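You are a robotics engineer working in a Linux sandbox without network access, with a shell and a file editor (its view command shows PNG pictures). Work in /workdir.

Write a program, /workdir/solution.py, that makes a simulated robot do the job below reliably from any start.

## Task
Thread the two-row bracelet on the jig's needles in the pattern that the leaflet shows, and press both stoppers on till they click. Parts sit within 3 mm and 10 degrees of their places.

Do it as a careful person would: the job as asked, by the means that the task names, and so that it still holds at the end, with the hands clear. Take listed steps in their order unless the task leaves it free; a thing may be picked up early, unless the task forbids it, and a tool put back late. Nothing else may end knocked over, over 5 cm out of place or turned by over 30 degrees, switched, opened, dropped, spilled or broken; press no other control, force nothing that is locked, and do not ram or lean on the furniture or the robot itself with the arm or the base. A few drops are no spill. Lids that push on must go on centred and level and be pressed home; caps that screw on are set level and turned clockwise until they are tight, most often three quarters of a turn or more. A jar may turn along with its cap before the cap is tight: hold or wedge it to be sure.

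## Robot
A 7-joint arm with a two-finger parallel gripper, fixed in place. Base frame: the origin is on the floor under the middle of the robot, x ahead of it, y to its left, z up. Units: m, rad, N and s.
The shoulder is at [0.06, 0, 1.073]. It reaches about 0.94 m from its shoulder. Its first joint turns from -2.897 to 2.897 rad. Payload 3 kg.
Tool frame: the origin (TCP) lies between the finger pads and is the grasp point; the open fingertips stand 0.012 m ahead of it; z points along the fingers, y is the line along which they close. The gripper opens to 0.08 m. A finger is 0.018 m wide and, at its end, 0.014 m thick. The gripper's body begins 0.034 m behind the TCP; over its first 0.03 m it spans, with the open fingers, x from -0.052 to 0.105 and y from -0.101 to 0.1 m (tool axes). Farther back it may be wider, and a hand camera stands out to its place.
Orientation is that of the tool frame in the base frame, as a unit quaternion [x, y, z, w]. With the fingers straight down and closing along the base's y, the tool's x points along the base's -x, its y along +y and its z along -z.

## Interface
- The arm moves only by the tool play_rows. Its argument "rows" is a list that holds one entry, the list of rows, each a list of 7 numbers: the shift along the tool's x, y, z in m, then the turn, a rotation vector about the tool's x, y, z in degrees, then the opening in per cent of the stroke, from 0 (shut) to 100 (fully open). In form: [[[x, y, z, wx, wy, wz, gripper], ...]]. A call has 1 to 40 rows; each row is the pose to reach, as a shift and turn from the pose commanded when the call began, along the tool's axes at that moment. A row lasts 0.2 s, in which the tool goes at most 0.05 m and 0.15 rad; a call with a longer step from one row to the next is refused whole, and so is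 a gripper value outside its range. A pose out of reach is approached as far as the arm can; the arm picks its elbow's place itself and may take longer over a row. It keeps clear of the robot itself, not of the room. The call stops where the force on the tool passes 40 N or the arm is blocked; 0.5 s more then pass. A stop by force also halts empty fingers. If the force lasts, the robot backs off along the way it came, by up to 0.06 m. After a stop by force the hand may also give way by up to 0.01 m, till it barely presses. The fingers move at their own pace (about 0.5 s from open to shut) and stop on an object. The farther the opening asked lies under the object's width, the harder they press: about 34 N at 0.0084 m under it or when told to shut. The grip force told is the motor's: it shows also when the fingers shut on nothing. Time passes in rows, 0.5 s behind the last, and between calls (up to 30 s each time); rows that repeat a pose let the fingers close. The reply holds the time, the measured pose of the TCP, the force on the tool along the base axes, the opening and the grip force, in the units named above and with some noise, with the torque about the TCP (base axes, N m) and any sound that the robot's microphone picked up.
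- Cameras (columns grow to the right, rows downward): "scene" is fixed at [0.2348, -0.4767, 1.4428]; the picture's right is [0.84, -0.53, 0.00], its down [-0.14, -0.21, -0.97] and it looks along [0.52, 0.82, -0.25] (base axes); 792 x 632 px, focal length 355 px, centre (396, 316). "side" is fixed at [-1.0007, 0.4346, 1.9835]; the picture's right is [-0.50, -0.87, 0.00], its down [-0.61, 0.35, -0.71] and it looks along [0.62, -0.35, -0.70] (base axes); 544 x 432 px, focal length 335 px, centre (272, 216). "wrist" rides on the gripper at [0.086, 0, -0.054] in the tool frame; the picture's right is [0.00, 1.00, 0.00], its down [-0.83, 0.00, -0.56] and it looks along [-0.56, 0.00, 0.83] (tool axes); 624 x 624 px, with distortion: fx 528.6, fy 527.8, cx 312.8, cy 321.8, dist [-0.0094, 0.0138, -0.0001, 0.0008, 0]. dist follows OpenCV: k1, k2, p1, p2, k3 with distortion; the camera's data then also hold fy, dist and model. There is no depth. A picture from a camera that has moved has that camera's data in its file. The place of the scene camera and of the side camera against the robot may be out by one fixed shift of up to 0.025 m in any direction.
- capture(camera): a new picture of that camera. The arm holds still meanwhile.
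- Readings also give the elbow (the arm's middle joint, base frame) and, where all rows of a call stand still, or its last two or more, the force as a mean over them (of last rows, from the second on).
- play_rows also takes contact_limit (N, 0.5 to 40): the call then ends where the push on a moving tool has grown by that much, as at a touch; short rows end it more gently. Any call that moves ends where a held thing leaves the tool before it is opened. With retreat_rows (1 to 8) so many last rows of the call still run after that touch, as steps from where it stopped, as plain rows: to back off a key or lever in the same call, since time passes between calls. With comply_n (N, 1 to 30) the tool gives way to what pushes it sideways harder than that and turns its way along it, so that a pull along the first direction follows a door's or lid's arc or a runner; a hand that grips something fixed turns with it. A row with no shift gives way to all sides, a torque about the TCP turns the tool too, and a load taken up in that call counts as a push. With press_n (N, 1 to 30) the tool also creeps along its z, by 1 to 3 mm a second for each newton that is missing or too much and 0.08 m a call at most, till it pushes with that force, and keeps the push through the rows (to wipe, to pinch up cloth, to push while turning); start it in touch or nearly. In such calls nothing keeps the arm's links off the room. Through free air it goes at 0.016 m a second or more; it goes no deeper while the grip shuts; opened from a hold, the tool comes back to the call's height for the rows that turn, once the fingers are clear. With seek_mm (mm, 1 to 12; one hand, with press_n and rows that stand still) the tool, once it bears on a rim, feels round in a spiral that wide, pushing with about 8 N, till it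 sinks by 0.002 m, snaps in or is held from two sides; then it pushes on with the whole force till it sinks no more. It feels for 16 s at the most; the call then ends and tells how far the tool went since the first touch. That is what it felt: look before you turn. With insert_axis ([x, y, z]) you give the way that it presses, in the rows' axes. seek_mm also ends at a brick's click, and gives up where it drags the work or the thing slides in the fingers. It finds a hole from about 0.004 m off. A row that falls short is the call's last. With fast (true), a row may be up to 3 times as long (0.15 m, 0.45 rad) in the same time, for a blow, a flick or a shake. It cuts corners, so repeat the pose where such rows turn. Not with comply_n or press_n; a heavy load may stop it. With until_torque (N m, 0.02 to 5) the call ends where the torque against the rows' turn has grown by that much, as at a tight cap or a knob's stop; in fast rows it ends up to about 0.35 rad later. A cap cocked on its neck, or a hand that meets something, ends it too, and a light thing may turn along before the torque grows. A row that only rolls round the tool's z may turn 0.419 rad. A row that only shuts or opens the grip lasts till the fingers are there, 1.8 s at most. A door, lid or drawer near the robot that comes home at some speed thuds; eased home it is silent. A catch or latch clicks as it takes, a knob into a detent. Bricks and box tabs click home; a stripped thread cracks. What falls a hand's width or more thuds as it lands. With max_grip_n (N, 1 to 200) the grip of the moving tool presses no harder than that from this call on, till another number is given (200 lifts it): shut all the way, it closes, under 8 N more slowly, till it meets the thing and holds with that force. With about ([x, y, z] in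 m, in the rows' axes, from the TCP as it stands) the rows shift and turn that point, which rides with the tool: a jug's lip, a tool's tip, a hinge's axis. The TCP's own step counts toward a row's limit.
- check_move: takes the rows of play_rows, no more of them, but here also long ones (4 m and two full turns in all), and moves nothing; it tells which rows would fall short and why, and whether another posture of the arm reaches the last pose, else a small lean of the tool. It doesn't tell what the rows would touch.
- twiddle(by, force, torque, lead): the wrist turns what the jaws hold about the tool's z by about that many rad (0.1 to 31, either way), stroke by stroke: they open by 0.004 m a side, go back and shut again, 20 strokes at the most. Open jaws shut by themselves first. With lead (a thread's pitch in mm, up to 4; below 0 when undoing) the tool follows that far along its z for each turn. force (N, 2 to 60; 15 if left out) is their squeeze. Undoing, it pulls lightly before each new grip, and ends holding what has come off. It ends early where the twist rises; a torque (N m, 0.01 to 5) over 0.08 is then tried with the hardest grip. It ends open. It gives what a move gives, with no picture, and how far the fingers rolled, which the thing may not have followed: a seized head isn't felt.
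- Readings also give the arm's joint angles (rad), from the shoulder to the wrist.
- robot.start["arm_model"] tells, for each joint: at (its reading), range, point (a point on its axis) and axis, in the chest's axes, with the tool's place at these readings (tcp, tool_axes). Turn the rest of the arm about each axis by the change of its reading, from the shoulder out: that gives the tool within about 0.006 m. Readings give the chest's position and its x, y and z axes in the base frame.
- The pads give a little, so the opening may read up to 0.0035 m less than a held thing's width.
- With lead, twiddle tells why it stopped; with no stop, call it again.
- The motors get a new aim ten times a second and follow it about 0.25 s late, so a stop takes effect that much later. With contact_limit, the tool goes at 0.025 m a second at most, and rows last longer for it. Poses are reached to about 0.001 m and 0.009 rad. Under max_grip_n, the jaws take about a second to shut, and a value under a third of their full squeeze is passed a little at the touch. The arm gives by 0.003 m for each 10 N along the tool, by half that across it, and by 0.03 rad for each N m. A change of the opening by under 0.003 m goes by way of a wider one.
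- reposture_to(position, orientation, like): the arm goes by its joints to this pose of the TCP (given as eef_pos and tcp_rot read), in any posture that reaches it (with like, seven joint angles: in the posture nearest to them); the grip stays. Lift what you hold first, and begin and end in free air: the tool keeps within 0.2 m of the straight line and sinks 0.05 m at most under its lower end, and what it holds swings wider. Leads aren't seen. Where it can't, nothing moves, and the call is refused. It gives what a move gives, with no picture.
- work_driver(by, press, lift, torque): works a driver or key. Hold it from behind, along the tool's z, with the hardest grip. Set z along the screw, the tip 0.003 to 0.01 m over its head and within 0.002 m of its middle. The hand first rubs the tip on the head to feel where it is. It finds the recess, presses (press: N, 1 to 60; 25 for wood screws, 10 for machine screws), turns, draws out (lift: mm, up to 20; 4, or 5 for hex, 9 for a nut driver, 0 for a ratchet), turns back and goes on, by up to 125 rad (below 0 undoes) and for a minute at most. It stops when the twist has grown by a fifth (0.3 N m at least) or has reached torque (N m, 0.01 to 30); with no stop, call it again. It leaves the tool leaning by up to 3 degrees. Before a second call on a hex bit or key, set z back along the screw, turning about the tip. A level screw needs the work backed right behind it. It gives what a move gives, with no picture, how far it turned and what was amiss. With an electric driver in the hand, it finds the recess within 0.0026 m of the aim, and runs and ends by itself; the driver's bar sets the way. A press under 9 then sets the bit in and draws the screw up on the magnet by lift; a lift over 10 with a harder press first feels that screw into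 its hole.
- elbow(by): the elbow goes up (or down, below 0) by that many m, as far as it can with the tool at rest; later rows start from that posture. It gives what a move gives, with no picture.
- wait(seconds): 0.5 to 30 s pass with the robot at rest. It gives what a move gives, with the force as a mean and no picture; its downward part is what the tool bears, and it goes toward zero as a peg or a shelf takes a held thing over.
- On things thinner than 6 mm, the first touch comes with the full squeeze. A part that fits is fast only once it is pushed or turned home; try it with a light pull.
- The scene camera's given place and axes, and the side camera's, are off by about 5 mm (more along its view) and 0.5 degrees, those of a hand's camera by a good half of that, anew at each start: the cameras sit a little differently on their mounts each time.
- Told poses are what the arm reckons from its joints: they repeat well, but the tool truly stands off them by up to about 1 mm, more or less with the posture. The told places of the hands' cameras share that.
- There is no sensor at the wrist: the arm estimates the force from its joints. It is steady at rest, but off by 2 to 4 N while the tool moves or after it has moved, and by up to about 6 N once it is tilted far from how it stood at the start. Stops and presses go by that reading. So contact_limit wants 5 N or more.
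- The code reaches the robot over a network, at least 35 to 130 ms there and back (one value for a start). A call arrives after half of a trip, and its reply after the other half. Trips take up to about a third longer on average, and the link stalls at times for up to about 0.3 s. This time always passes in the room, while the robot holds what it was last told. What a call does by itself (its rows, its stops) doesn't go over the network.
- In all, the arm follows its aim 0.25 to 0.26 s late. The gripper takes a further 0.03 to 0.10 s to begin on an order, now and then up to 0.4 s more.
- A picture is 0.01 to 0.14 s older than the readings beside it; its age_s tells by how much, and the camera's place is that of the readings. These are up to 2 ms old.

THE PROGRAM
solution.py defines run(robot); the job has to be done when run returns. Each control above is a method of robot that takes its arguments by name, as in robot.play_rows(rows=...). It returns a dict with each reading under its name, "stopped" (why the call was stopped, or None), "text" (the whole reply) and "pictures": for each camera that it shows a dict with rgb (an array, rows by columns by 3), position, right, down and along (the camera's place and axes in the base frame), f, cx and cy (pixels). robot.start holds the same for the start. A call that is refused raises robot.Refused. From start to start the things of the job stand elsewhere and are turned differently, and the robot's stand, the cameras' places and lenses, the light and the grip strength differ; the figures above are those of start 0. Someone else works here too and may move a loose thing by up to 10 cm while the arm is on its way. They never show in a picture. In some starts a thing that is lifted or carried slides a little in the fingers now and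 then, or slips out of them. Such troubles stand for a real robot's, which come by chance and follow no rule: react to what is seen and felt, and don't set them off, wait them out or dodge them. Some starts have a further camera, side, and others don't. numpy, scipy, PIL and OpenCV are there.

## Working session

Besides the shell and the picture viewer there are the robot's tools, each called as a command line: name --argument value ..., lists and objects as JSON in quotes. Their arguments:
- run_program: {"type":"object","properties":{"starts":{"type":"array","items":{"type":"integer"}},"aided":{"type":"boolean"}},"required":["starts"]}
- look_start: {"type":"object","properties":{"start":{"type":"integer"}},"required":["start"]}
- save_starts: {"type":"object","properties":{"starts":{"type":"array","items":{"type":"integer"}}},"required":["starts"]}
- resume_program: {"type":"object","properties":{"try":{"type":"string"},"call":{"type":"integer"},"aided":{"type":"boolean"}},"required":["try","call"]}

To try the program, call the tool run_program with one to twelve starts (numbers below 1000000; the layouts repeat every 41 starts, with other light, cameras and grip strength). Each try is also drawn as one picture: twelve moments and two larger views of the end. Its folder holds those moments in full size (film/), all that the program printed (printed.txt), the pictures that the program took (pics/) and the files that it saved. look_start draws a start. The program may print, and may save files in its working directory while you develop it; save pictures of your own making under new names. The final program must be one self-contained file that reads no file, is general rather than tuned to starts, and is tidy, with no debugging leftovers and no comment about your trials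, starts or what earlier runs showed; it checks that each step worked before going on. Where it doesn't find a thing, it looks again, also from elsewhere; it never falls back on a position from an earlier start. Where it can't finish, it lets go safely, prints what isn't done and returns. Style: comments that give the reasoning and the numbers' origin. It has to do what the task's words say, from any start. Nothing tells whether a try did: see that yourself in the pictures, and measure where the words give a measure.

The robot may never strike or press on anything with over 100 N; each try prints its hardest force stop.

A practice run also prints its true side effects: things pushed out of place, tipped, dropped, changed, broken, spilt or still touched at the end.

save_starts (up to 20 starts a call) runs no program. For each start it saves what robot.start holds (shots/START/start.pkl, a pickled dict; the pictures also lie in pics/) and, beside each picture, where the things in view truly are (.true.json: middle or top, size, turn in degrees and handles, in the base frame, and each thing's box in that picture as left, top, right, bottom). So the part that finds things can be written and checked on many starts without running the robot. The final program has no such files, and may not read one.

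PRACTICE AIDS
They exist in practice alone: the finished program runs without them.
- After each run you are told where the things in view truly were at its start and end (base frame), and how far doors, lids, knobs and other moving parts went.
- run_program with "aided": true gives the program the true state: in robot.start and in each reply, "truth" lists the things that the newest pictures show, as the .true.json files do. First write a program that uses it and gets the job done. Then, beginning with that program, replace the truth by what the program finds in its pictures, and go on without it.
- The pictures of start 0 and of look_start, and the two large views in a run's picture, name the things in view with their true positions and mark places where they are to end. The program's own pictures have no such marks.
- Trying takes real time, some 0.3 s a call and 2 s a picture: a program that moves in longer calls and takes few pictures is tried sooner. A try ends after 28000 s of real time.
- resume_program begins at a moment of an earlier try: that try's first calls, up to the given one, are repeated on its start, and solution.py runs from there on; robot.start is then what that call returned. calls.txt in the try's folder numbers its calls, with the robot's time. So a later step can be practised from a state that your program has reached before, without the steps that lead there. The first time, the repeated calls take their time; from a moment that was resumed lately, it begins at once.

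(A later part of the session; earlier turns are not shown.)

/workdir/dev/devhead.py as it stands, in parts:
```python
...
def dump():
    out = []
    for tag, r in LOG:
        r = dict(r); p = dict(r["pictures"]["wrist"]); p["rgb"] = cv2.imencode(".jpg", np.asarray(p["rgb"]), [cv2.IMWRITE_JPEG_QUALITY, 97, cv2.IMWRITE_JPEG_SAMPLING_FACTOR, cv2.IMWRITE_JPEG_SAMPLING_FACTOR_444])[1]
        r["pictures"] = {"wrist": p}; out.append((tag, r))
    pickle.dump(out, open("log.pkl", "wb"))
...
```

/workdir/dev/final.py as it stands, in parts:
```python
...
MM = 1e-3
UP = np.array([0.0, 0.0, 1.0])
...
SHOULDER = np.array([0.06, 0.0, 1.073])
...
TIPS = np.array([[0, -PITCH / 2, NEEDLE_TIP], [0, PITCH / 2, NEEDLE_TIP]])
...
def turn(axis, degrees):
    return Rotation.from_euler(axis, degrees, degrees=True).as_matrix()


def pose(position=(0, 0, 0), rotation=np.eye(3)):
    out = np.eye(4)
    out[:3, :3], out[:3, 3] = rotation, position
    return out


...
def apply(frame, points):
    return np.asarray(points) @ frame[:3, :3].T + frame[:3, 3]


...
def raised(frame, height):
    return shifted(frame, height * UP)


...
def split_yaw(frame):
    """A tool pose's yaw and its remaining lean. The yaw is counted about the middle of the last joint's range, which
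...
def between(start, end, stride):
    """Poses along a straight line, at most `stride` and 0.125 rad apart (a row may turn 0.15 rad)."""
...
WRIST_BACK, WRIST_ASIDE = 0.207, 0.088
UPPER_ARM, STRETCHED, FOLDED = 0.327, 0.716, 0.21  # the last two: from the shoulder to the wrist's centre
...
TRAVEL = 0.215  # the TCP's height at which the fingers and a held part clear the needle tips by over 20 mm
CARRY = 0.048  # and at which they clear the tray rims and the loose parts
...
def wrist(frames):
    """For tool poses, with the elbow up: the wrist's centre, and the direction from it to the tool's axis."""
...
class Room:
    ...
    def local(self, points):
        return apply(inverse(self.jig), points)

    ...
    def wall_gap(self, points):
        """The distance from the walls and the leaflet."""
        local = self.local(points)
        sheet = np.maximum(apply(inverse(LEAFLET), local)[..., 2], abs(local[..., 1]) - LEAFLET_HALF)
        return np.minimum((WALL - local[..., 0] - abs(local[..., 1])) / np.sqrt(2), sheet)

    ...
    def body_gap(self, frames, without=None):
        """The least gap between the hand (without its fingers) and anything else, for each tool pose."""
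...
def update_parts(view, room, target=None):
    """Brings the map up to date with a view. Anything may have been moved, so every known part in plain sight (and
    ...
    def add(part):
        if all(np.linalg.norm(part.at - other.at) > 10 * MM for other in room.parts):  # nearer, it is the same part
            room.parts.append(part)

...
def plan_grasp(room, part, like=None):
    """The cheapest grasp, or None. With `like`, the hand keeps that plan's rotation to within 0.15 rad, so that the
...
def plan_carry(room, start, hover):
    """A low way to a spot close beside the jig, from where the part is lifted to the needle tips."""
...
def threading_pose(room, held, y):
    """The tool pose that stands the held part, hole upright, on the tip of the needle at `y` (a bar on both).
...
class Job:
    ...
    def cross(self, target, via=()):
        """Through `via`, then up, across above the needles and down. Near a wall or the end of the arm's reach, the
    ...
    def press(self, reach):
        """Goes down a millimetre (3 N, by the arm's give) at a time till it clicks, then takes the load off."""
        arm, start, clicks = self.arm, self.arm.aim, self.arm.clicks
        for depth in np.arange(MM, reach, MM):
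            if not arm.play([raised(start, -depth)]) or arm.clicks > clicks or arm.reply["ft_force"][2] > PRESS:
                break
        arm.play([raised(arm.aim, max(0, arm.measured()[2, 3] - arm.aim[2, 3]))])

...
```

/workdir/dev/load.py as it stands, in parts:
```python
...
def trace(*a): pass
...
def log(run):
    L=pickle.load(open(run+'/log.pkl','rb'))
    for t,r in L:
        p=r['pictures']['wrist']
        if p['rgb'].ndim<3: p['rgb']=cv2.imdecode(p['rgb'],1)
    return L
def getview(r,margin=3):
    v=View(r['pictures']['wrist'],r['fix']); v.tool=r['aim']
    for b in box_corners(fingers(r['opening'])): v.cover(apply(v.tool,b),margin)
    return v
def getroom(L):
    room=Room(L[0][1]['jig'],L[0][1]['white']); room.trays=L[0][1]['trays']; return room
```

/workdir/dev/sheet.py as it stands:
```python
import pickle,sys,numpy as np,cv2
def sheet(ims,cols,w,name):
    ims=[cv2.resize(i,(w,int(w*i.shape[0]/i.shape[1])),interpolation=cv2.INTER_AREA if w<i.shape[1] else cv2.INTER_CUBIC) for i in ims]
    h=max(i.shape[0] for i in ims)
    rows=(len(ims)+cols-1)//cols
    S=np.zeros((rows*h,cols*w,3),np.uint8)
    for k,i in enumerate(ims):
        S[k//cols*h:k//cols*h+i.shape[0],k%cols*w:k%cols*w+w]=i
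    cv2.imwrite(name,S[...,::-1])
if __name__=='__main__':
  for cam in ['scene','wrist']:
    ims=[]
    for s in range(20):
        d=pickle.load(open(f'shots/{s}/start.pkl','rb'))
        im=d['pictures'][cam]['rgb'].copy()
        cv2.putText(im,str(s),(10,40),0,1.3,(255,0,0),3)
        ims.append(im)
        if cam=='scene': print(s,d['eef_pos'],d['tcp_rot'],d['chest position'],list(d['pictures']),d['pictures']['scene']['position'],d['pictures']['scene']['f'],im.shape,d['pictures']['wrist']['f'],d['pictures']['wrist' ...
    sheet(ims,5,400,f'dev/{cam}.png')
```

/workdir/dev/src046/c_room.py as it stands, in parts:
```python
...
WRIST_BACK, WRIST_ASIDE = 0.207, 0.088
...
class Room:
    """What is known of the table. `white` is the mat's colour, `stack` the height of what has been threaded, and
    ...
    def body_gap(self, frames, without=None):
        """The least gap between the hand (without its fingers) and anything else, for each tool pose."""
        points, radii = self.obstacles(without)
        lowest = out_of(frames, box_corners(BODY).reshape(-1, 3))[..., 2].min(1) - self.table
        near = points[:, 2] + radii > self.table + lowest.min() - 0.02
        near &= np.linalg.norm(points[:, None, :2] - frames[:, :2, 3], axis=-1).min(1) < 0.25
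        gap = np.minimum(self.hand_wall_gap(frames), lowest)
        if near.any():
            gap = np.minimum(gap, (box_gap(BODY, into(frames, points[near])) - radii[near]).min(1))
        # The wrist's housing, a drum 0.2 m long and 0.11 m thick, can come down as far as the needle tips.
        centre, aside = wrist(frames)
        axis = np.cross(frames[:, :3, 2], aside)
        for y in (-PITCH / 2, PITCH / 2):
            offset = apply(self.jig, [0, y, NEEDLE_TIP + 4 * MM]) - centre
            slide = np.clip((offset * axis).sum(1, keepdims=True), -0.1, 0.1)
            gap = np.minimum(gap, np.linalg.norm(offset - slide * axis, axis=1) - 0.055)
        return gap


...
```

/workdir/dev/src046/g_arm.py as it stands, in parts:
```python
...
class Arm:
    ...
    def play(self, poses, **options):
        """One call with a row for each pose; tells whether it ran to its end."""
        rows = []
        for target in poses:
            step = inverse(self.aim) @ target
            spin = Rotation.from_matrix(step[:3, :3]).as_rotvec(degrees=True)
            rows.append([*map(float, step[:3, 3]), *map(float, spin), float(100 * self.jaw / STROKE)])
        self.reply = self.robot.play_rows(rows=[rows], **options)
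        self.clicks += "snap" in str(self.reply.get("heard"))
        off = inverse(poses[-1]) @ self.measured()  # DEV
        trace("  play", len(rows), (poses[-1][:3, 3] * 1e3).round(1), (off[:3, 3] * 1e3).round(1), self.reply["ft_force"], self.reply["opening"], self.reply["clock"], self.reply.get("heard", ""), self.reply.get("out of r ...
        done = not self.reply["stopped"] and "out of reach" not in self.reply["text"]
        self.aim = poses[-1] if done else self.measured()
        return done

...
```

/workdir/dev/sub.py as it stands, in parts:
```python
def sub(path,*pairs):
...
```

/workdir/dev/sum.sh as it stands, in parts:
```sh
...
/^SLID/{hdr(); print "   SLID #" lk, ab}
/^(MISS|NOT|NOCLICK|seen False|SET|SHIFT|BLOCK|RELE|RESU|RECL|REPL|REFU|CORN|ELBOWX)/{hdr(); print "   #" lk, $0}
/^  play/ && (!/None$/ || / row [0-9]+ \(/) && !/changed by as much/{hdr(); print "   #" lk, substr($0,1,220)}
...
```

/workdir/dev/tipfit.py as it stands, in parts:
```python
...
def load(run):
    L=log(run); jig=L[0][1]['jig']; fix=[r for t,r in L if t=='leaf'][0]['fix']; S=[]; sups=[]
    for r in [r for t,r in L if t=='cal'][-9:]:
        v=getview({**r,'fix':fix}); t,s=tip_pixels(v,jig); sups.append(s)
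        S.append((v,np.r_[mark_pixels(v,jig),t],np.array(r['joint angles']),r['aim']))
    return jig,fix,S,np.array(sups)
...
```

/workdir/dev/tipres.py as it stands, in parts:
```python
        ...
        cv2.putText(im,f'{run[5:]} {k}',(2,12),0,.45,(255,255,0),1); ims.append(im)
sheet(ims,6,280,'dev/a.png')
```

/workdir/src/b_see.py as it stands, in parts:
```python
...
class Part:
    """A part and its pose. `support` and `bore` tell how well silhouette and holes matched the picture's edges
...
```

```bash
cd /workdir && head -3 runs/047_start61/calls.txt; grep -n -B3 -A3 '42[45]\.[0-9]' runs/047_start61/calls.txt | cut -c1-400; ls runs/047_start61/film; cat dev/joints.py; python - <<'E'
exec(open('dev/load.py').read())
L=log('runs/047_start61'); room=getroom(L); r=L[73][1]; held=Part('spacer',r['held']); room.stack=0.02+.01+.01485*4+.016
start=r['aim']; hover=raised(threading_pose(room,held,0),8*MM); via=plan_carry(room,start,hover)
print(split_yaw(start),split_yaw(hover),r['elbow'])
for f in between(start,via[0],.04)+between(via[0],via[1],.04)+between(via[1],via[2],.04)+between(via[2],raised(via[2],TRAVEL-CARRY),.04):
    c,a=wrist(f[None]); print(room.local(f[:3,3])*1e3,round(split_yaw(f)[0]),room.local(c[0])*1e3,(room.wall_gap(c)*1e3),room.body_gap(f[None])*1e3)
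print(room.local(apply(hover,np.array([132.7,-92.7,216.8])*MM))*1e3)
E
```

```text
1 2.0 s reposture_to
2 3.4 s play_rows
3 4.4 s wait
295-295 421.2 s play_rows
296-296 422.2 s wait
297-297 422.2 s capture
298:298 425.7 s play_rows
299-299 428.6 s play_rows
300-300 429.6 s wait
301-301 429.7 s capture
00_0s.png
01_25s.png
02_53s.png
03_98s.png
04_130s.png
05_171s.png
06_215s.png
07_267s.png
08_339s.png
09_465s.png
10_579s.png
11_693s.png
import sys,pickle,numpy as np
np.set_printoptions(precision=2,suppress=True,linewidth=200)
L=pickle.load(open(sys.argv[1]+'/log.pkl','rb'))
a,b=int(sys.argv[2]),int(sys.argv[3])
for i,(t,r) in list(enumerate(L))[a:b]:
    p=np.array(r['eef_pos']); print(i,t.ljust(18),np.array(r['joint angles']),'az',round(np.arctan2(p[1],p[0]-0.06),2),'r',round(np.hypot(p[1],p[0]-.06),2),np.array(r['elbow']))
(np.float64(168.97388991472053), array([-0.  ,  0.42,  0.  ])) (np.float64(90.02105692281168), array([-0.  ,  0.42,  0.  ])) [0.3109, 0.018, 1.2809]
[ 164.82 -249.45   32.28] 169 [   1.89 -248.76  187.36] [250.52] [27.76]
[ 164.82 -249.45   48.  ] 169 [   1.78 -247.89  202.95] [258.33] [28.15]
[ 154.42 -241.17   48.  ] 162 [  -2.44 -249.65  208.99] [260.07] [28.21]
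[ 144.02 -232.88   48.  ] 156 [  -4.3  -245.77  216.61] [264.12] [34.64]
[ 133.62 -224.59   48.  ] 149 [  -5.92 -236.88  223.99] [271.56] [35.99]
[ 123.21 -216.3    48.  ] 143 [  -8.03 -224.79  230.47] [280.67] [37.04]
[ 112.81 -208.01   48.  ] 136 [ -10.56 -211.03  236.05] [285.65] [38.87]
[ 102.41 -199.73   48.  ] 129 [ -13.27 -196.55  240.87] [290.41] [41.57]
[  92.01 -191.44   48.  ] 123 [ -15.94 -181.98  245.11] [294.84] [45.23]
[  81.61 -183.15   48.  ] 116 [ -18.42 -167.72  248.87] [298.87] [49.91]
[  71.21 -174.86   48.  ] 110 [ -20.64 -154.04  252.26] [302.49] [55.68]
[  60.8  -166.58   48.  ] 103 [ -22.6  -141.13  255.34] [305.72] [48.92]
[  50.4  -158.29   48.  ] 97 [ -24.33 -129.14  258.14] [308.62] [36.86]
[  40. -150.   48.] 90 [ -25.9  -118.17  260.69] [311.26] [24.93]
[  40.  -150.    81.4] 90 [ -26.9  -117.12  293.62] [328.59] [42.61]
[  40.  -150.   114.8] 90 [ -27.94 -115.97  326.5 ] [345.93] [51.13]
[  40.  -150.   148.2] 90 [ -29.04 -114.73  359.35] [363.3] [63.75]
[  40.  -150.   181.6] 90 [ -30.18 -113.36  392.14] [376.05] [136.83]
[  40. -150.  215.] 90 [ -31.37 -111.88  424.87] [377.94] [153.53]
[  92.57 -213.08   52.78]
```

```bash
cd /workdir && cat > solution.py <<'E'
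def run(robot):
    s=robot.start
    print(s['joint angles'],s['elbow'],s['eef_pos'],s['tcp_rot']); print(s['text'])
    for c in ('scene','side','wrist'):
        try: robot.capture(camera=c)
        except Exception as e: print(c,e)
E
python -c "
import pickle; m=pickle.load(open('shots/0/start.pkl','rb'))['arm_model']; print(m)"
```

```text
{'at': [0.15376, -0.41836, 0.02426, 2.27067, 0.01012, 1.28893, 0.17296], 'range': [[-2.86234, 2.86234], [-1.72788, 1.72788], [-2.86234, 2.86234], [0.10472, 3.03687], [-2.86234, 2.86234], [-0.57596, 3.12414], [-3.64774, 2.07694]], 'point': [[0.06, 0.0, 0.0], [0.06, 0.0, 0.0], [-0.0668, -0.0197, 0.2888], [0.0073, -0.0061, 0.3223], [0.3931, 0.0622, 0.2947], [0.3931, 0.0622, 0.2947], [0.4798, 0.0773, 0.1878]], 'axis': [[0.0, 0.0, 1.0], [-0.1531, 0.9882, 0.0], [-0.4014, -0.0622, 0.9138], [-0.175, 0.9845, -0.0099], [0.9462, 0.1654, -0.278], [-0.1722, 0.9851, -0.0002], [0.0002, -0.0001, -1.0]], 'slides': [False, False, False, False, False, False, False], 'tcp': [0.4799, 0.0773, 0.0878], 'tool_axes': [[-1.0, -0.0001, -0.0002], [-0.0001, 1.0, -0.0001], [0.0002, -0.0001, -1.0]]}
```

resume_program --try "047_start61" --call 298

```text
start 61: the program ran to its end; ended at 426 s after 3 calls; force stops 0; side effects: string spacer is still touched; picture: runs/048_start61/film.png
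truly, at the start (base frame, m): end bar middle [0.484, -0.093, 0.749], turned -114.0 degrees; teal barrel bead middle [0.281, 0.363, 0.747], turned -123.0 degrees; cream barrel bead middle [0.313, 0.285, 0.747], turned -24.0 degrees; spacer bar middle [0.389, -0.226, 0.744], turned -144.0 degrees; cream barrel bead middle [0.408, 0.518, 0.751], turned 156.0 degrees; orange barrel bead middle [0.294, 0.502, 0.747], turned -116.0 degrees; spacer bar middle [0.285, -0.03, 0.744], turned -72.0 degrees; orange barrel bead middle [0.576, 0.588, 0.747], turned 36.0 degrees; teal barrel bead middle [0.551, 0.629, 0.747], turned -143.0 degrees; teal barrel bead middle [0.336, 0.656, 0.747], turned 147.0 degrees; orange barrel bead middle [0.419, 0.653, 0.747], turned -101.0 degrees; spacer bar middle [0.365, -0.1, 0.748], turned -26.0 degrees; orange barrel bead middle [0.586, 0.523, 0.747], turned -59.0 degrees; cream barrel bead middle [0.345, 0.533, 0.751], turned -20.0 degrees; spacer bar middle [0.594, -0.036, 0.744], turned 158.0 degrees; cream barrel bead middle [0.281, 0.587, 0.747], turned -158.0 degrees
truly, at the end (base frame, m): end bar middle [0.484, -0.093, 0.749], turned -114.0 degrees; cream barrel bead middle [0.313, 0.285, 0.747], turned -24.0 degrees; orange barrel bead middle [0.432, 0.203, 0.838], turned 174.0 degrees; spacer bar middle [0.285, -0.03, 0.744], turned -72.0 degrees; orange barrel bead middle [0.576, 0.588, 0.747], turned 36.0 degrees; teal barrel bead middle [0.551, 0.629, 0.747], turned -143.0 degrees; orange barrel bead middle [0.433, 0.222, 0.823], turned -33.0 degrees; cream barrel bead middle [0.345, 0.533, 0.751], turned -20.0 degrees; spacer bar middle [0.523, 0.002, 0.781], turned 125.0 degrees; cream barrel bead middle [0.432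, 0.222, 0.8], turned -158.0 degrees; teal barrel bead middle [0.433, 0.223, 0.838], turned -113.0 degrees; bead stopper middle [0.35, 0.039, 0.751], turned -167.0 degrees; bead stopper middle [0.365, 0.181, 0.747], turned -179.0 degrees; two-hole bar tray middle [0.412, -0.048, 0.745], turned -90.0 degrees; leaflet middle [0.716, 0.212, 0.873], turned -90.0 degrees; pink barrel bead middle [0.412, 0.424, 0.751], turned -90.0 degrees
[1.072, 0.616, -0.787, 2.578, 0.557, 0.007, -2.332] [0.222, 0.1741, 1.2969] [0.5239, -0.0014, 0.7927] [0.866, -0.452, 0.189, 0.097]
clock: 425.7
eef_pos: [0.5239, -0.0014, 0.7927]
tcp_rot: [0.866, -0.452, 0.189, 0.097]
ft_force: [-0.1, 0.9, -0.9]
wrist_torque: [-0.08, 0.24, -0.2]
opening: 0.0115
grasp_force: 34.8
joint angles: [1.072, 0.616, -0.787, 2.578, 0.557, 0.007, -2.332]
elbow: [0.222, 0.1741, 1.2969]
joints allow a turn about the tool's z of: [4.887, -2.618]
the forearm leant on something, up to 50 N
chest position: [-0.0002, -0.0001, 1.0731]
chest axes: [[1.0, 0.0, 0.0], [0.0, 1.0, 0.0], [0.0, 0.0, 1.0]]
hardest press of base, trunk or arm so far: 39 N
stops so far: 1
stopped in row 10: the arm was blocked (forearm on something outside); the commanded pose is now the measured one
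```

```bash
cd /workdir && ls runs/048_start61/pics; python - <<'E'
import cv2,glob,numpy as np
fs=sorted(glob.glob('runs/048_start61/pics/*.png')); print(fs)
ims=[cv2.imread(f) for f in fs if 'wrist' not in f][-2:]
ims=[cv2.resize(i,(int(i.shape[1]*640/i.shape[0]),640)) for i in ims]
cv2.imwrite('dev/a.png',np.hstack(ims))
exec(open('dev/load.py').read())
L=log('runs/047_start61'); room=getroom(L)
st=pickle.load(open('shots/0/start.pkl','rb')); m=st['arm_model']
def chain(q):
    T=np.eye(4); out=[]
    for p,a,d in zip(m['point'],m['axis'],np.subtract(q,m['at'])):
        out.append(apply(T,p)+st['chest position']); R=Rotation.from_rotvec(np.multiply(a,d)).as_matrix(); T=T@pose(p-R@p,R)
    return np.array(out+[apply(T,m['tcp'])+st['chest position']])
print(room.local(chain([1.072, 0.616, -0.787, 2.578, 0.557, 0.007, -2.332]))*1e3)
print(room.local(chain([0.148, 0.632, -0.239, 2.412, -0.209, -0.316, -2.751]))*1e3)
E
grep -l 'leant' runs/0[2-4]*/printed.txt; python - <<'E'
import pickle,glob,re
for run in sorted(glob.glob('/workdir/runs/0[34]*')):
    try: L=pickle.load(open(run+'/log.pkl','rb'))
    except Exception: continue
    t=L[-1][1]['text']; 
    k=[v for kk,v in L[-1][1].items() if 'hardest' in kk]
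    if k or 'hardest' in t: print(run,k,re.findall('hardest.*',t))
E
```

```text
338_scene.json
338_scene.png
339_side.json
339_side.png
340_wrist.json
340_wrist.png
['runs/048_start61/pics/338_scene.png', 'runs/048_start61/pics/339_side.png', 'runs/048_start61/pics/340_wrist.png']
[[-371.39 -211.87  333.1 ]
 [-371.39 -211.87  333.1 ]
 [-283.93  -51.52  591.  ]
 [-209.95  -37.66  557.34]
 [ -40.87 -134.13  216.21]
 [ -40.87 -134.13  216.21]
 [  68.51 -179.15  144.23]
 [  92.38 -213.     53.21]]
[[-371.39 -211.87  333.1 ]
 [-371.39 -211.87  333.1 ]
 [-186.66 -184.42  588.04]
 [-119.85 -194.11  540.72]
 [   2.12 -251.91  171.87]
 [   2.12 -251.91  171.87]
 [ 124.56 -242.14  107.96]
 [ 164.92 -250.36   16.83]]
runs/048_start61/printed.txtTraceback (most recent call last):
  File "<stdin>", line 5, in <module>
IndexError: list index out of range
```

View /workdir/dev/a.png

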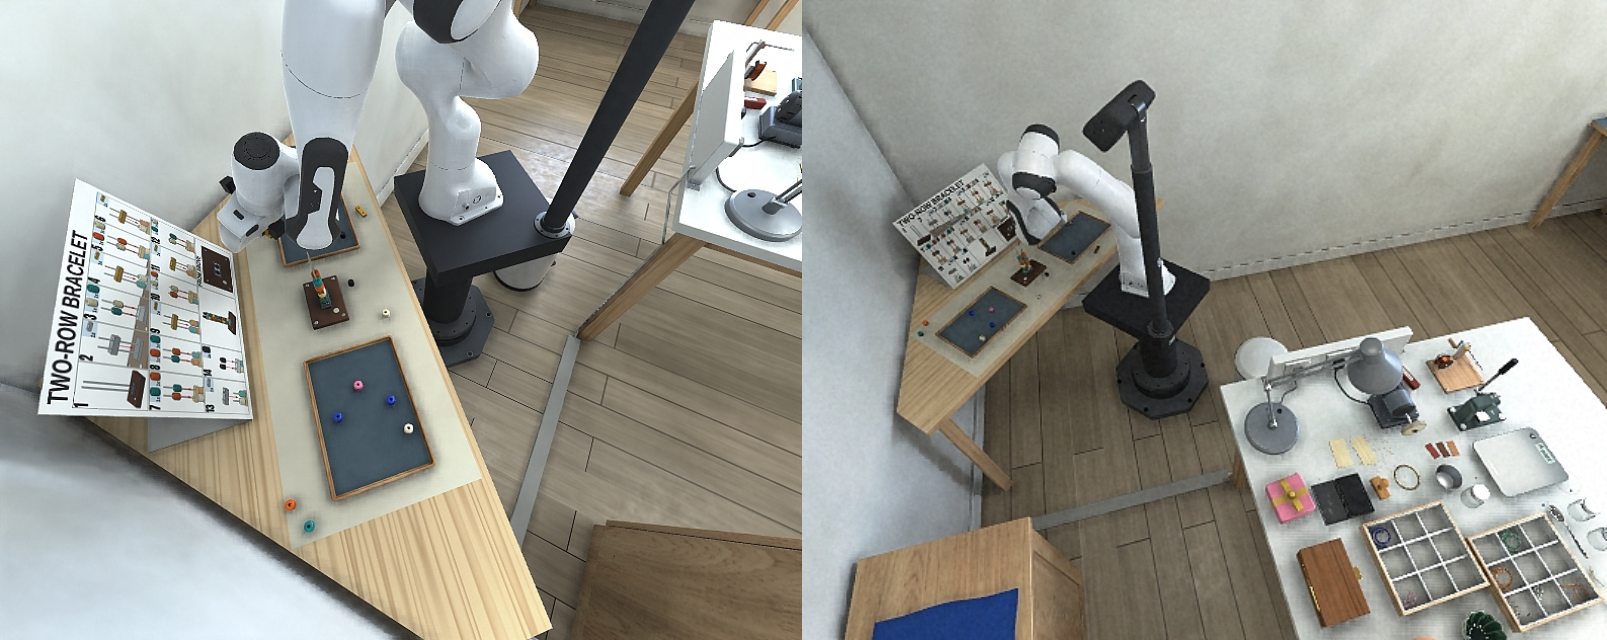

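```bash
cd /workdir && cat > dev/wristall.py <<'E'
exec(open('dev/load.py').read())
from multiprocessing import Pool
st=pickle.load(open('shots/0/start.pkl','rb')); m=st['arm_model']
def chain(q):
    T=np.eye(4); out=[]; ax=[]
    for p,a,d in zip(m['point'],m['axis'],np.subtract(q,m['at'])):
        out.append(apply(T,p)+st['chest position']); ax.append(T[:3,:3]@a); R=Rotation.from_rotvec(np.multiply(a,d)).as_matrix(); T=T@pose(p-R@p,R)
    return np.array(out),np.array(ax)
def one(run):
    try: L=pickle.load(open(run+'/log.pkl','rb')); jig=L[0][1]['jig']
    except Exception: return [],None
    out=[]
    for i,(t,r) in enumerate(L):
        if t.endswith(('down','look','above','drag')):
            f=r['aim']; c,a=wrist(f[None]); P,A=chain(r['joint angles'])
            true=f[:3,3]-WRIST_BACK*f[:3,2]-P[5]; true-=true@f[:3,2]*f[:3,2]; true/=np.linalg.norm(true)
            ang=np.degrees(np.arctan2(np.cross(a[0],true)@f[:3,2],a[0]@true))
            gaps=[]
            for cc,ax in ((P[5],A[5]),(c[0],np.cross(f[:3,2],a[0]))):
                g=1
                for tip in apply(jig,TIPS+[0,0,0.004]):
                    o=tip-cc; s=np.clip(o@ax,-.1,.1); g=min(g,np.linalg.norm(o-s*ax)-0.055)
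                gaps.append(g*1e3)
            out.append((run[5:],i,t,np.degrees(np.arccos(min(1,-f[2,2]))),ang,*gaps,r['joint angles'][5]))
    return out,(run[5:],re.findall('hardest press.*',L[-1][1]['text']+' '.join(r['text'] for t,r in L[-3:])))
with Pool(6) as p: R=p.map(one,[r for r in sorted(glob.glob('runs/0*')) if int(r[5:8])>=30])
print([h for _,h in R if h and h[1]])
R=[x for o,_ in R for x in o]
for kind in ('down','look','above'):
    for lo,hi in ((0,4),(4,18),(18,50)):
        a=np.array([abs(x[4]) for x in R if x[2].endswith(kind) and lo<=x[3]<hi])
        if len(a): print(kind,lo,hi,len(a),np.percentile(a,[50,90,99,100]))
for x in sorted([x for x in R if x[3]>4],key=lambda x:x[5])[:14]: print('%s %d %s pitch %.0f ang %.0f true %.0f model %.0f j6 %.2f'%x)
P,A=chain([1.072, 0.616, -0.787, 2.578, 0.557, 0.007, -2.332]); jig=log('runs/047_start61')[0][1]['jig']
o=apply(jig,TIPS[0])-P[5]; print(o@A[5],o@A[4],o@np.cross(A[4],A[5]),A[5],A[4])
E
python dev/wristall.py
```

```text
[]
down 0 4 1356 [11.08 27.08 50.92 61.6 ]
down 4 18 339 [ 12.58  36.28  78.35 112.89]
down 18 50 45 [ 12.61  26.59  99.49 105.21]
look 0 4 1395 [ 5.06 16.03 24.99 49.37]
look 4 18 345 [ 8.13 20.54 36.05 58.53]
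look 18 50 47 [11.1  38.45 91.62 93.57]
above 0 4 1323 [ 2.49  9.64 24.46 43.32]
above 4 18 348 [ 3.69 21.94 35.57 38.59]
above 18 50 45 [ 6.74 40.49 45.24 45.27]
032_start85 98 cream_down pitch 8 ang -29 true 3 model 15 j6 0.63
047_start126 94 cream_down pitch 8 ang -27 true 4 model 15 j6 0.61
030_start44 95 cream_down pitch 8 ang -24 true 4 model 15 j6 0.56
030_start44 73 spacer_down pitch 8 ang 25 true 5 model 21 j6 0.71
047_start127 98 cream_down pitch 8 ang -23 true 5 model 22 j6 0.39
045_start126 97 cream_down pitch 8 ang -9 true 8 model 15 j6 0.44
040_start215 101 teal_down pitch 8 ang -25 true 8 model 35 j6 0.43
031_start63 120 teal_down pitch 8 ang -22 true 10 model 35 j6 0.59
045_start133 98 teal_down pitch 8 ang -22 true 10 model 35 j6 0.41
032_start66 83 cream_down pitch 8 ang -25 true 11 model 40 j6 0.69
030_start51 98 teal_down pitch 8 ang -22 true 11 model 35 j6 0.42
030_start46 85 cream_down pitch 8 ang -38 true 11 model 59 j6 0.43
044_start107 115 stopper_down pitch 8 ang 7 true 11 model 20 j6 0.39
031_start58 116 stopper_down pitch 8 ang 32 true 12 model 48 j6 0.50
0.13733747432331447 0.008919457431830001 0.01355827369329682 [ 0.19  0.94 -0.3 ] [ 0.25 -0.34 -0.91]
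```

```bash
cd /workdir && cat > dev/rooms.py <<'E'
exec(open('dev/load.py').read())
from multiprocessing import Pool
def kind_of(n):
    for k in ('spacer','stopper','cream','orange','teal','blue','pink'):
        if k in n and 'tray' not in n: return k
    return 'end' if n=='end bar' else None
def one(run):
    try: L=pickle.load(open(run+'/log.pkl','rb')); room=getroom(L)
    except Exception: return None
    T={}
    for t,r in L:
        if t.endswith('look'): break
        for x in r.get('truth') or []:
            if kind_of(x['name']): T[tuple(x['centre'])]=x
    if len(T)<20: return None
    dz=room.table-0.74
    return int(run.split('start')[1])%41,(room.jig,room.white,room.trays,[(kind_of(x['name']),pose(np.add(x['centre'],[0,0,dz]),turn('z',x['yaw']))) for x in T.values()])
with Pool(6) as p: R=dict(o for o in p.map(one,[r for r in sorted(glob.glob('runs/0*')) if int(r[5:8])>=31 and '127' not in r]) if o)
print(sorted(R)); pickle.dump(R,open('dev/rooms.pkl','wb'))
E
python dev/rooms.py
cat > dev/plancmp.py <<'E'
exec(open('dev/load.py').read())
from multiprocessing import Pool
R=pickle.load(open('dev/rooms.pkl','rb'))
def one(k):
    jig,white,trays,parts=R[k]; room=Room(jig,white); room.trays=trays; room.parts=[Part(*p) for p in parts]; out=[]
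    for p in room.parts:
        if p.kind in ('blue','pink'): continue
        g=plan_grasp(room,p); out.append((k,p.kind,tuple((room.local(p.at)[:2]*1e3).round()),g.cost if g else 99,g.info if g else ''))
    return out
t0=time.time()
with Pool(6) as p: O=[x for o in p.map(one,sorted(R)) for x in o]
pickle.dump(O,open(sys.argv[1],'wb')); c=np.array([o[3] for o in O]); print(len(c),'none',(c>90).sum(),'awkward',(c>7).sum(),'mean',c[c<=7].mean().round(2),time.time()-t0)
if len(sys.argv)>2:
    for a,b in zip(pickle.load(open(sys.argv[2],'rb')),O):
        if abs(a[3]-b[3])>1.5: print(a[0],a[1],np.array(a[2]),'%.1f -> %.1f'%(a[3],b[3]),b[4][:22])
E
python dev/plancmp.py /tmp/old.pkl
cat > /tmp/e.py <<'E'
exec(open('dev/sub.py').read())
sub('c_room.py',
(('''        # The wrist's housing''','''        return gap
'''),'''        # The wrist's housing, a drum 0.11 m thick that stands out 0.13 m to the left and 0.06 m to the right, can come
        # down as far as the needle tips. It swings about the tool's axis as the arm shifts its elbow.
        centre, aside = wrist(frames)
        tips = apply(self.jig, TIPS + 4 * MM * UP)[:, None]  # with room for a stopper
        for swing in np.radians([-40, -20, 0, 20, 40]):
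            swung = np.cos(swing) * aside + np.sin(swing) * np.cross(frames[:, :3, 2], aside)
            offsets, axis = tips - centre - WRIST_ASIDE * (aside - swung), np.cross(swung, frames[:, :3, 2])
            over = np.array([abs((offsets * axis).sum(-1) - 0.035) - 0.095,
                             np.linalg.norm(np.cross(offsets, axis), axis=-1) - 0.055])
            gap = np.minimum(gap, np.linalg.norm(np.maximum(over, 0), axis=0).min(0))
'''))
sub('g_arm.py',('''        done = not self.reply''','''        if "leant" in self.reply["text"]: trace("LEANT", self.reply["text"].replace("\\n", "; "))  # DEV
        done = not self.reply'''))
E
python /tmp/e.py; sed -i 's/REFU|CORN/REFU|CORN|LEANT/' dev/sum.sh; python dev/plancmp.py /tmp/new.pkl /tmp/old.pkl
```

```text
[1, 2, 4, 6, 8, 11, 12, 16, 18, 19, 22, 25]
239 none 3 awkward 6 mean 0.77 36.5572612285614
239 none 5 awkward 7 mean 0.77 38.49899387359619
8 orange [-44.  72.] 0.9 -> 2.8 yaw=0 pitch=16 skew=0 
16 spacer [ -17. -108.] 1.7 -> 4.4 yaw=-127 pitch=24 skew
22 teal [-15.  70.] 6.0 -> 99.0 
22 spacer [-21. -75.] 7.8 -> 99.0 
```

```bash
cd /workdir && cat > dev/rooms.py <<'E'
exec(open('dev/load.py').read())
from multiprocessing import Pool
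runs={}
for r in sorted(glob.glob('runs/0*')):
    if int(r[5:8]) in (31,32,33,40,44,45,47) and r not in ('runs/045_start127','runs/040_start86'): runs[int(r.split('start')[1])%41]=r
def one(run):
    L=log(run); room=getroom(L)
    for t,r in L:
        if t.endswith('look'): break
        if t=='sur': update_parts(getview(r,10),room)
    return int(run.split('start')[1])%41,(room.jig,room.white,room.trays,[(p.kind,p.frame) for p in room.parts])
with Pool(6) as p: R=dict(p.map(one,list(runs.values())))
print({k:len(v[3]) for k,v in sorted(R.items())}); pickle.dump(R,open('dev/rooms.pkl','wb'))
E
python dev/rooms.py
sed -i "s/g=plan_grasp(room,p); out.append((k,p.kind,tuple((room.local(p.at)\[:2\]\*1e3).round()),g.cost if g else 99,g.info if g else ''))/g=plan_grasp(room,p); d=plan_drag(room,p) if not g or g.cost>7 else 0; out.append((k,p.kind,tuple((room.local(p.at)[:2]*1e3).round()),g.cost if g else 99,('drag %.1f '%d.cost if d else 'NODRAG ' if d is None else '')+(g.info if g else '')))/" dev/plancmp.py
sed -i "s/if abs(a\[3\]-b\[3\])>1.5:/if abs(a[3]-b[3])>1.5 or b[3]>7:/; s/b\[4\]\[:22\])/a[4][:26],'->',b[4][:26])/" dev/plancmp.py
cp src/c_room.py /tmp/c_new.py; cp dev/src046/c_room.py src/c_room.py; python dev/plancmp.py /tmp/old.pkl; cp /tmp/c_new.py src/c_room.py; python dev/plancmp.py /tmp/new.pkl /tmp/old.pkl
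python - <<'E'
exec(open('dev/load.py').read())
L=log('runs/047_start61'); room=getroom(L); r=L[73][1]; held=Part('spacer',r['held']); room.stack=0.02+.01+.01485*4+.016
start=r['aim']; hover=raised(threading_pose(room,held,0),8*MM); via=plan_carry(room,start,hover)
print([(room.local(v[:3,3])*1e3,split_yaw(v)[0]) for v in via])
E
```

```text
{0: 23, 1: 23, 2: 23, 3: 23, 4: 23, 5: 23, 6: 23, 7: 23, 8: 23, 9: 23, 10: 23, 11: 23, 12: 23, 13: 23, 14: 23, 15: 23, 16: 23, 17: 23, 18: 23, 19: 23, 20: 23, 21: 23, 22: 23, 23: 23, 24: 23, 25: 23, 26: 23, 27: 23}
560 none 6 awkward 12 mean 0.84 166.29084253311157
560 none 6 awkward 13 mean 0.89 198.39023876190186
0 end [  75. -185.] 7.0 -> 7.6 drag 1.5 yaw=80 pitch=0 sk -> drag 2.1 yaw=80 pitch=0 sk
0 cream [157. 315.] 99.0 -> 99.0 drag 6.0  -> drag 6.0 
2 spacer [  57. -262.] 10.8 -> 10.8 drag 2.6 yaw=78 pitch=28 s -> drag 2.6 yaw=78 pitch=28 s
3 spacer [  4. -91.] 2.5 -> 4.4 yaw=34 pitch=0 skew=-20 w= -> yaw=-126 pitch=24 skew=0 w
3 spacer [-56. -20.] 99.0 -> 99.0 drag 3.6  -> drag 3.6 
5 cream [10. 72.] 8.9 -> 8.9 drag 3.3 yaw=-0 pitch=40 s -> drag 3.2 yaw=-0 pitch=40 s
5 teal [ 99. 401.] 7.4 -> 7.4 drag 5.6 yaw=130 pitch=32  -> drag 5.6 yaw=130 pitch=32 
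7 spacer [  3. -91.] 2.0 -> 4.8 yaw=11 pitch=0 skew=0 w=39 -> yaw=11 pitch=-16 skew=0 w=
8 orange [-45.  73.] 0.8 -> 2.5 yaw=-140 pitch=0 skew=0 w= -> yaw=0 pitch=24 skew=0 w=17
10 spacer [ -20. -117.] 0.2 -> 2.4 yaw=-23 pitch=0 skew=0 w=1 -> yaw=-23 pitch=-16 skew=0 w
11 teal [-90. 379.] 99.0 -> 99.0 drag 1.4  -> drag 1.4 
13 orange [-33. 103.] 0.1 -> 1.6 yaw=-10 pitch=0 skew=0 w=1 -> yaw=-10 pitch=16 skew=0 w=
13 orange [-2. 77.] 3.8 -> 6.2 yaw=-170 pitch=0 skew=0 w= -> yaw=0 pitch=32 skew=0 w=17
15 end [-42. -95.] 1.7 -> 4.4 yaw=-38 pitch=0 skew=0 w=3 -> yaw=-38 pitch=-16 skew=0 w
16 orange [-90. 191.] 99.0 -> 99.0 drag 0.8  -> drag 0.8 
16 spacer [ -17. -107.] 1.7 -> 4.4 yaw=-27 pitch=0 skew=0 w=3 -> yaw=-127 pitch=24 skew=-10
17 stopper [-15. -86.] 0.3 -> 2.6 yaw=-10 pitch=0 skew=0 w=1 -> yaw=-0 pitch=-16 skew=0 w=
19 spacer [  52. -367.] 99.0 -> 99.0 drag 3.5  -> drag 3.5 
22 spacer [-22. -74.] 8.6 -> 10.2 drag 3.0 yaw=-36 pitch=0 s -> drag 4.9 yaw=-36 pitch=0 s
22 teal [-15.  70.] 6.1 -> 10.4 yaw=-170 pitch=-8 skew=0 w -> drag 3.0 yaw=-170 pitch=-1
23 spacer [-21. -96.] 2.3 -> 4.3 yaw=-31 pitch=0 skew=6 w=3 -> yaw=-127 pitch=24 skew=0 w
23 end [  95. -444.] 7.6 -> 7.6 drag 4.2 yaw=-150 pitch=-1 -> drag 4.2 yaw=-150 pitch=-1
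26 teal [ 63. 378.] 99.0 -> 99.0 drag 0.8  -> drag 0.8 
27 stopper [ 31. -98.] 0.1 -> 2.2 yaw=1 pitch=0 skew=0 w=14  -> yaw=11 pitch=-16 skew=0 w=
[(array([ 164.82, -249.45,   32.28]), np.float64(168.97388991472053)), (array([ 164.82, -249.45,   48.  ]), np.float64(168.97388991472053)), (array([   0., -150.,   48.]), np.float64(90.02105692281165))]
```

```bash
cd /workdir && cat > dev/wrist2.py <<'E'
exec(open('dev/wristall.py').read().split('def one')[0])
def bend(f):
    along=f[:3,2]; joint=f[:3,3]-WRIST_BACK*along; line=joint-SHOULDER; span=np.linalg.norm(line)
    elbow=SHOULDER+0.42*line+np.sqrt(max(UPPER_ARM**2-(0.42*span)**2,0))*UP
    a=joint-elbow; a-=a@along*along
    return np.linalg.norm(a)*np.sign(a@(line*[1,1,0]))
def one(run):
    try: L=pickle.load(open(run+'/log.pkl','rb')); jig=L[0][1]['jig']
    except Exception: return []
    out=[]
    for i,(t,r) in enumerate(L):
        if t.endswith(('down','drag','above')):
            f=r['aim']; c,a=wrist(f[None]); P,A=chain(r['joint angles'])
            true=f[:3,3]-WRIST_BACK*f[:3,2]-P[5]; true-=true@f[:3,2]*f[:3,2]; true/=np.linalg.norm(true)
            out.append((bend(f),np.degrees(np.arctan2(np.cross(a[0],true)@f[:3,2],a[0]@true)),r['joint angles'][5]))
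    return out
with Pool(6) as p: R=np.array([x for o in p.map(one,[r for r in sorted(glob.glob('runs/0*')) if int(r[5:8])>=30]) for x in o])
e=[-1,0,0.05,.1,.14,.18,.22,.26,.3,.35,.5]
for lo,hi in zip(e,e[1:]):
    a=R[(R[:,0]>=lo)&(R[:,0]<hi)]
    if len(a): print(lo,hi,len(a),np.percentile(abs(a[:,1]),[50,90,99,100]).round(),'j6',np.percentile(a[:,2],[0,50,100]))
L=log('runs/047_start61'); room=getroom(L)
print(bend(L[73][1]['aim']),bend(pose([0.5239, -0.0014, 0.7927],Rotation.from_quat([0.866, -0.452, 0.189, 0.097]).as_matrix())),bend(L[74][1]['aim']))
E
python dev/wrist2.py
```

```text
0 0.05 3 [ 92. 103. 105. 105.] j6 [0.15 0.22 0.25]
0.05 0.1 12 [ 17.  66. 108. 113.] j6 [-0.45 -0.28  0.6 ]
0.1 0.14 16 [74. 79. 80. 81.] j6 [-0.4   0.01  0.49]
0.14 0.18 26 [34. 69. 76. 77.] j6 [-0.28 -0.12  0.6 ]
0.18 0.22 139 [24. 49. 61. 62.] j6 [-0.06  0.04  0.57]
0.22 0.26 463 [10. 28. 51. 57.] j6 [0.05 0.18 0.89]
0.26 0.3 782 [ 2. 24. 44. 69.] j6 [0.13 0.67 1.19]
0.3 0.35 1352 [ 5. 18. 30. 43.] j6 [0.32 0.73 1.11]
0.35 0.5 756 [ 9. 19. 26. 29.] j6 [0.48 0.74 1.45]
0.10758888897280632 0.22261247645722007 0.3294892406299642
```

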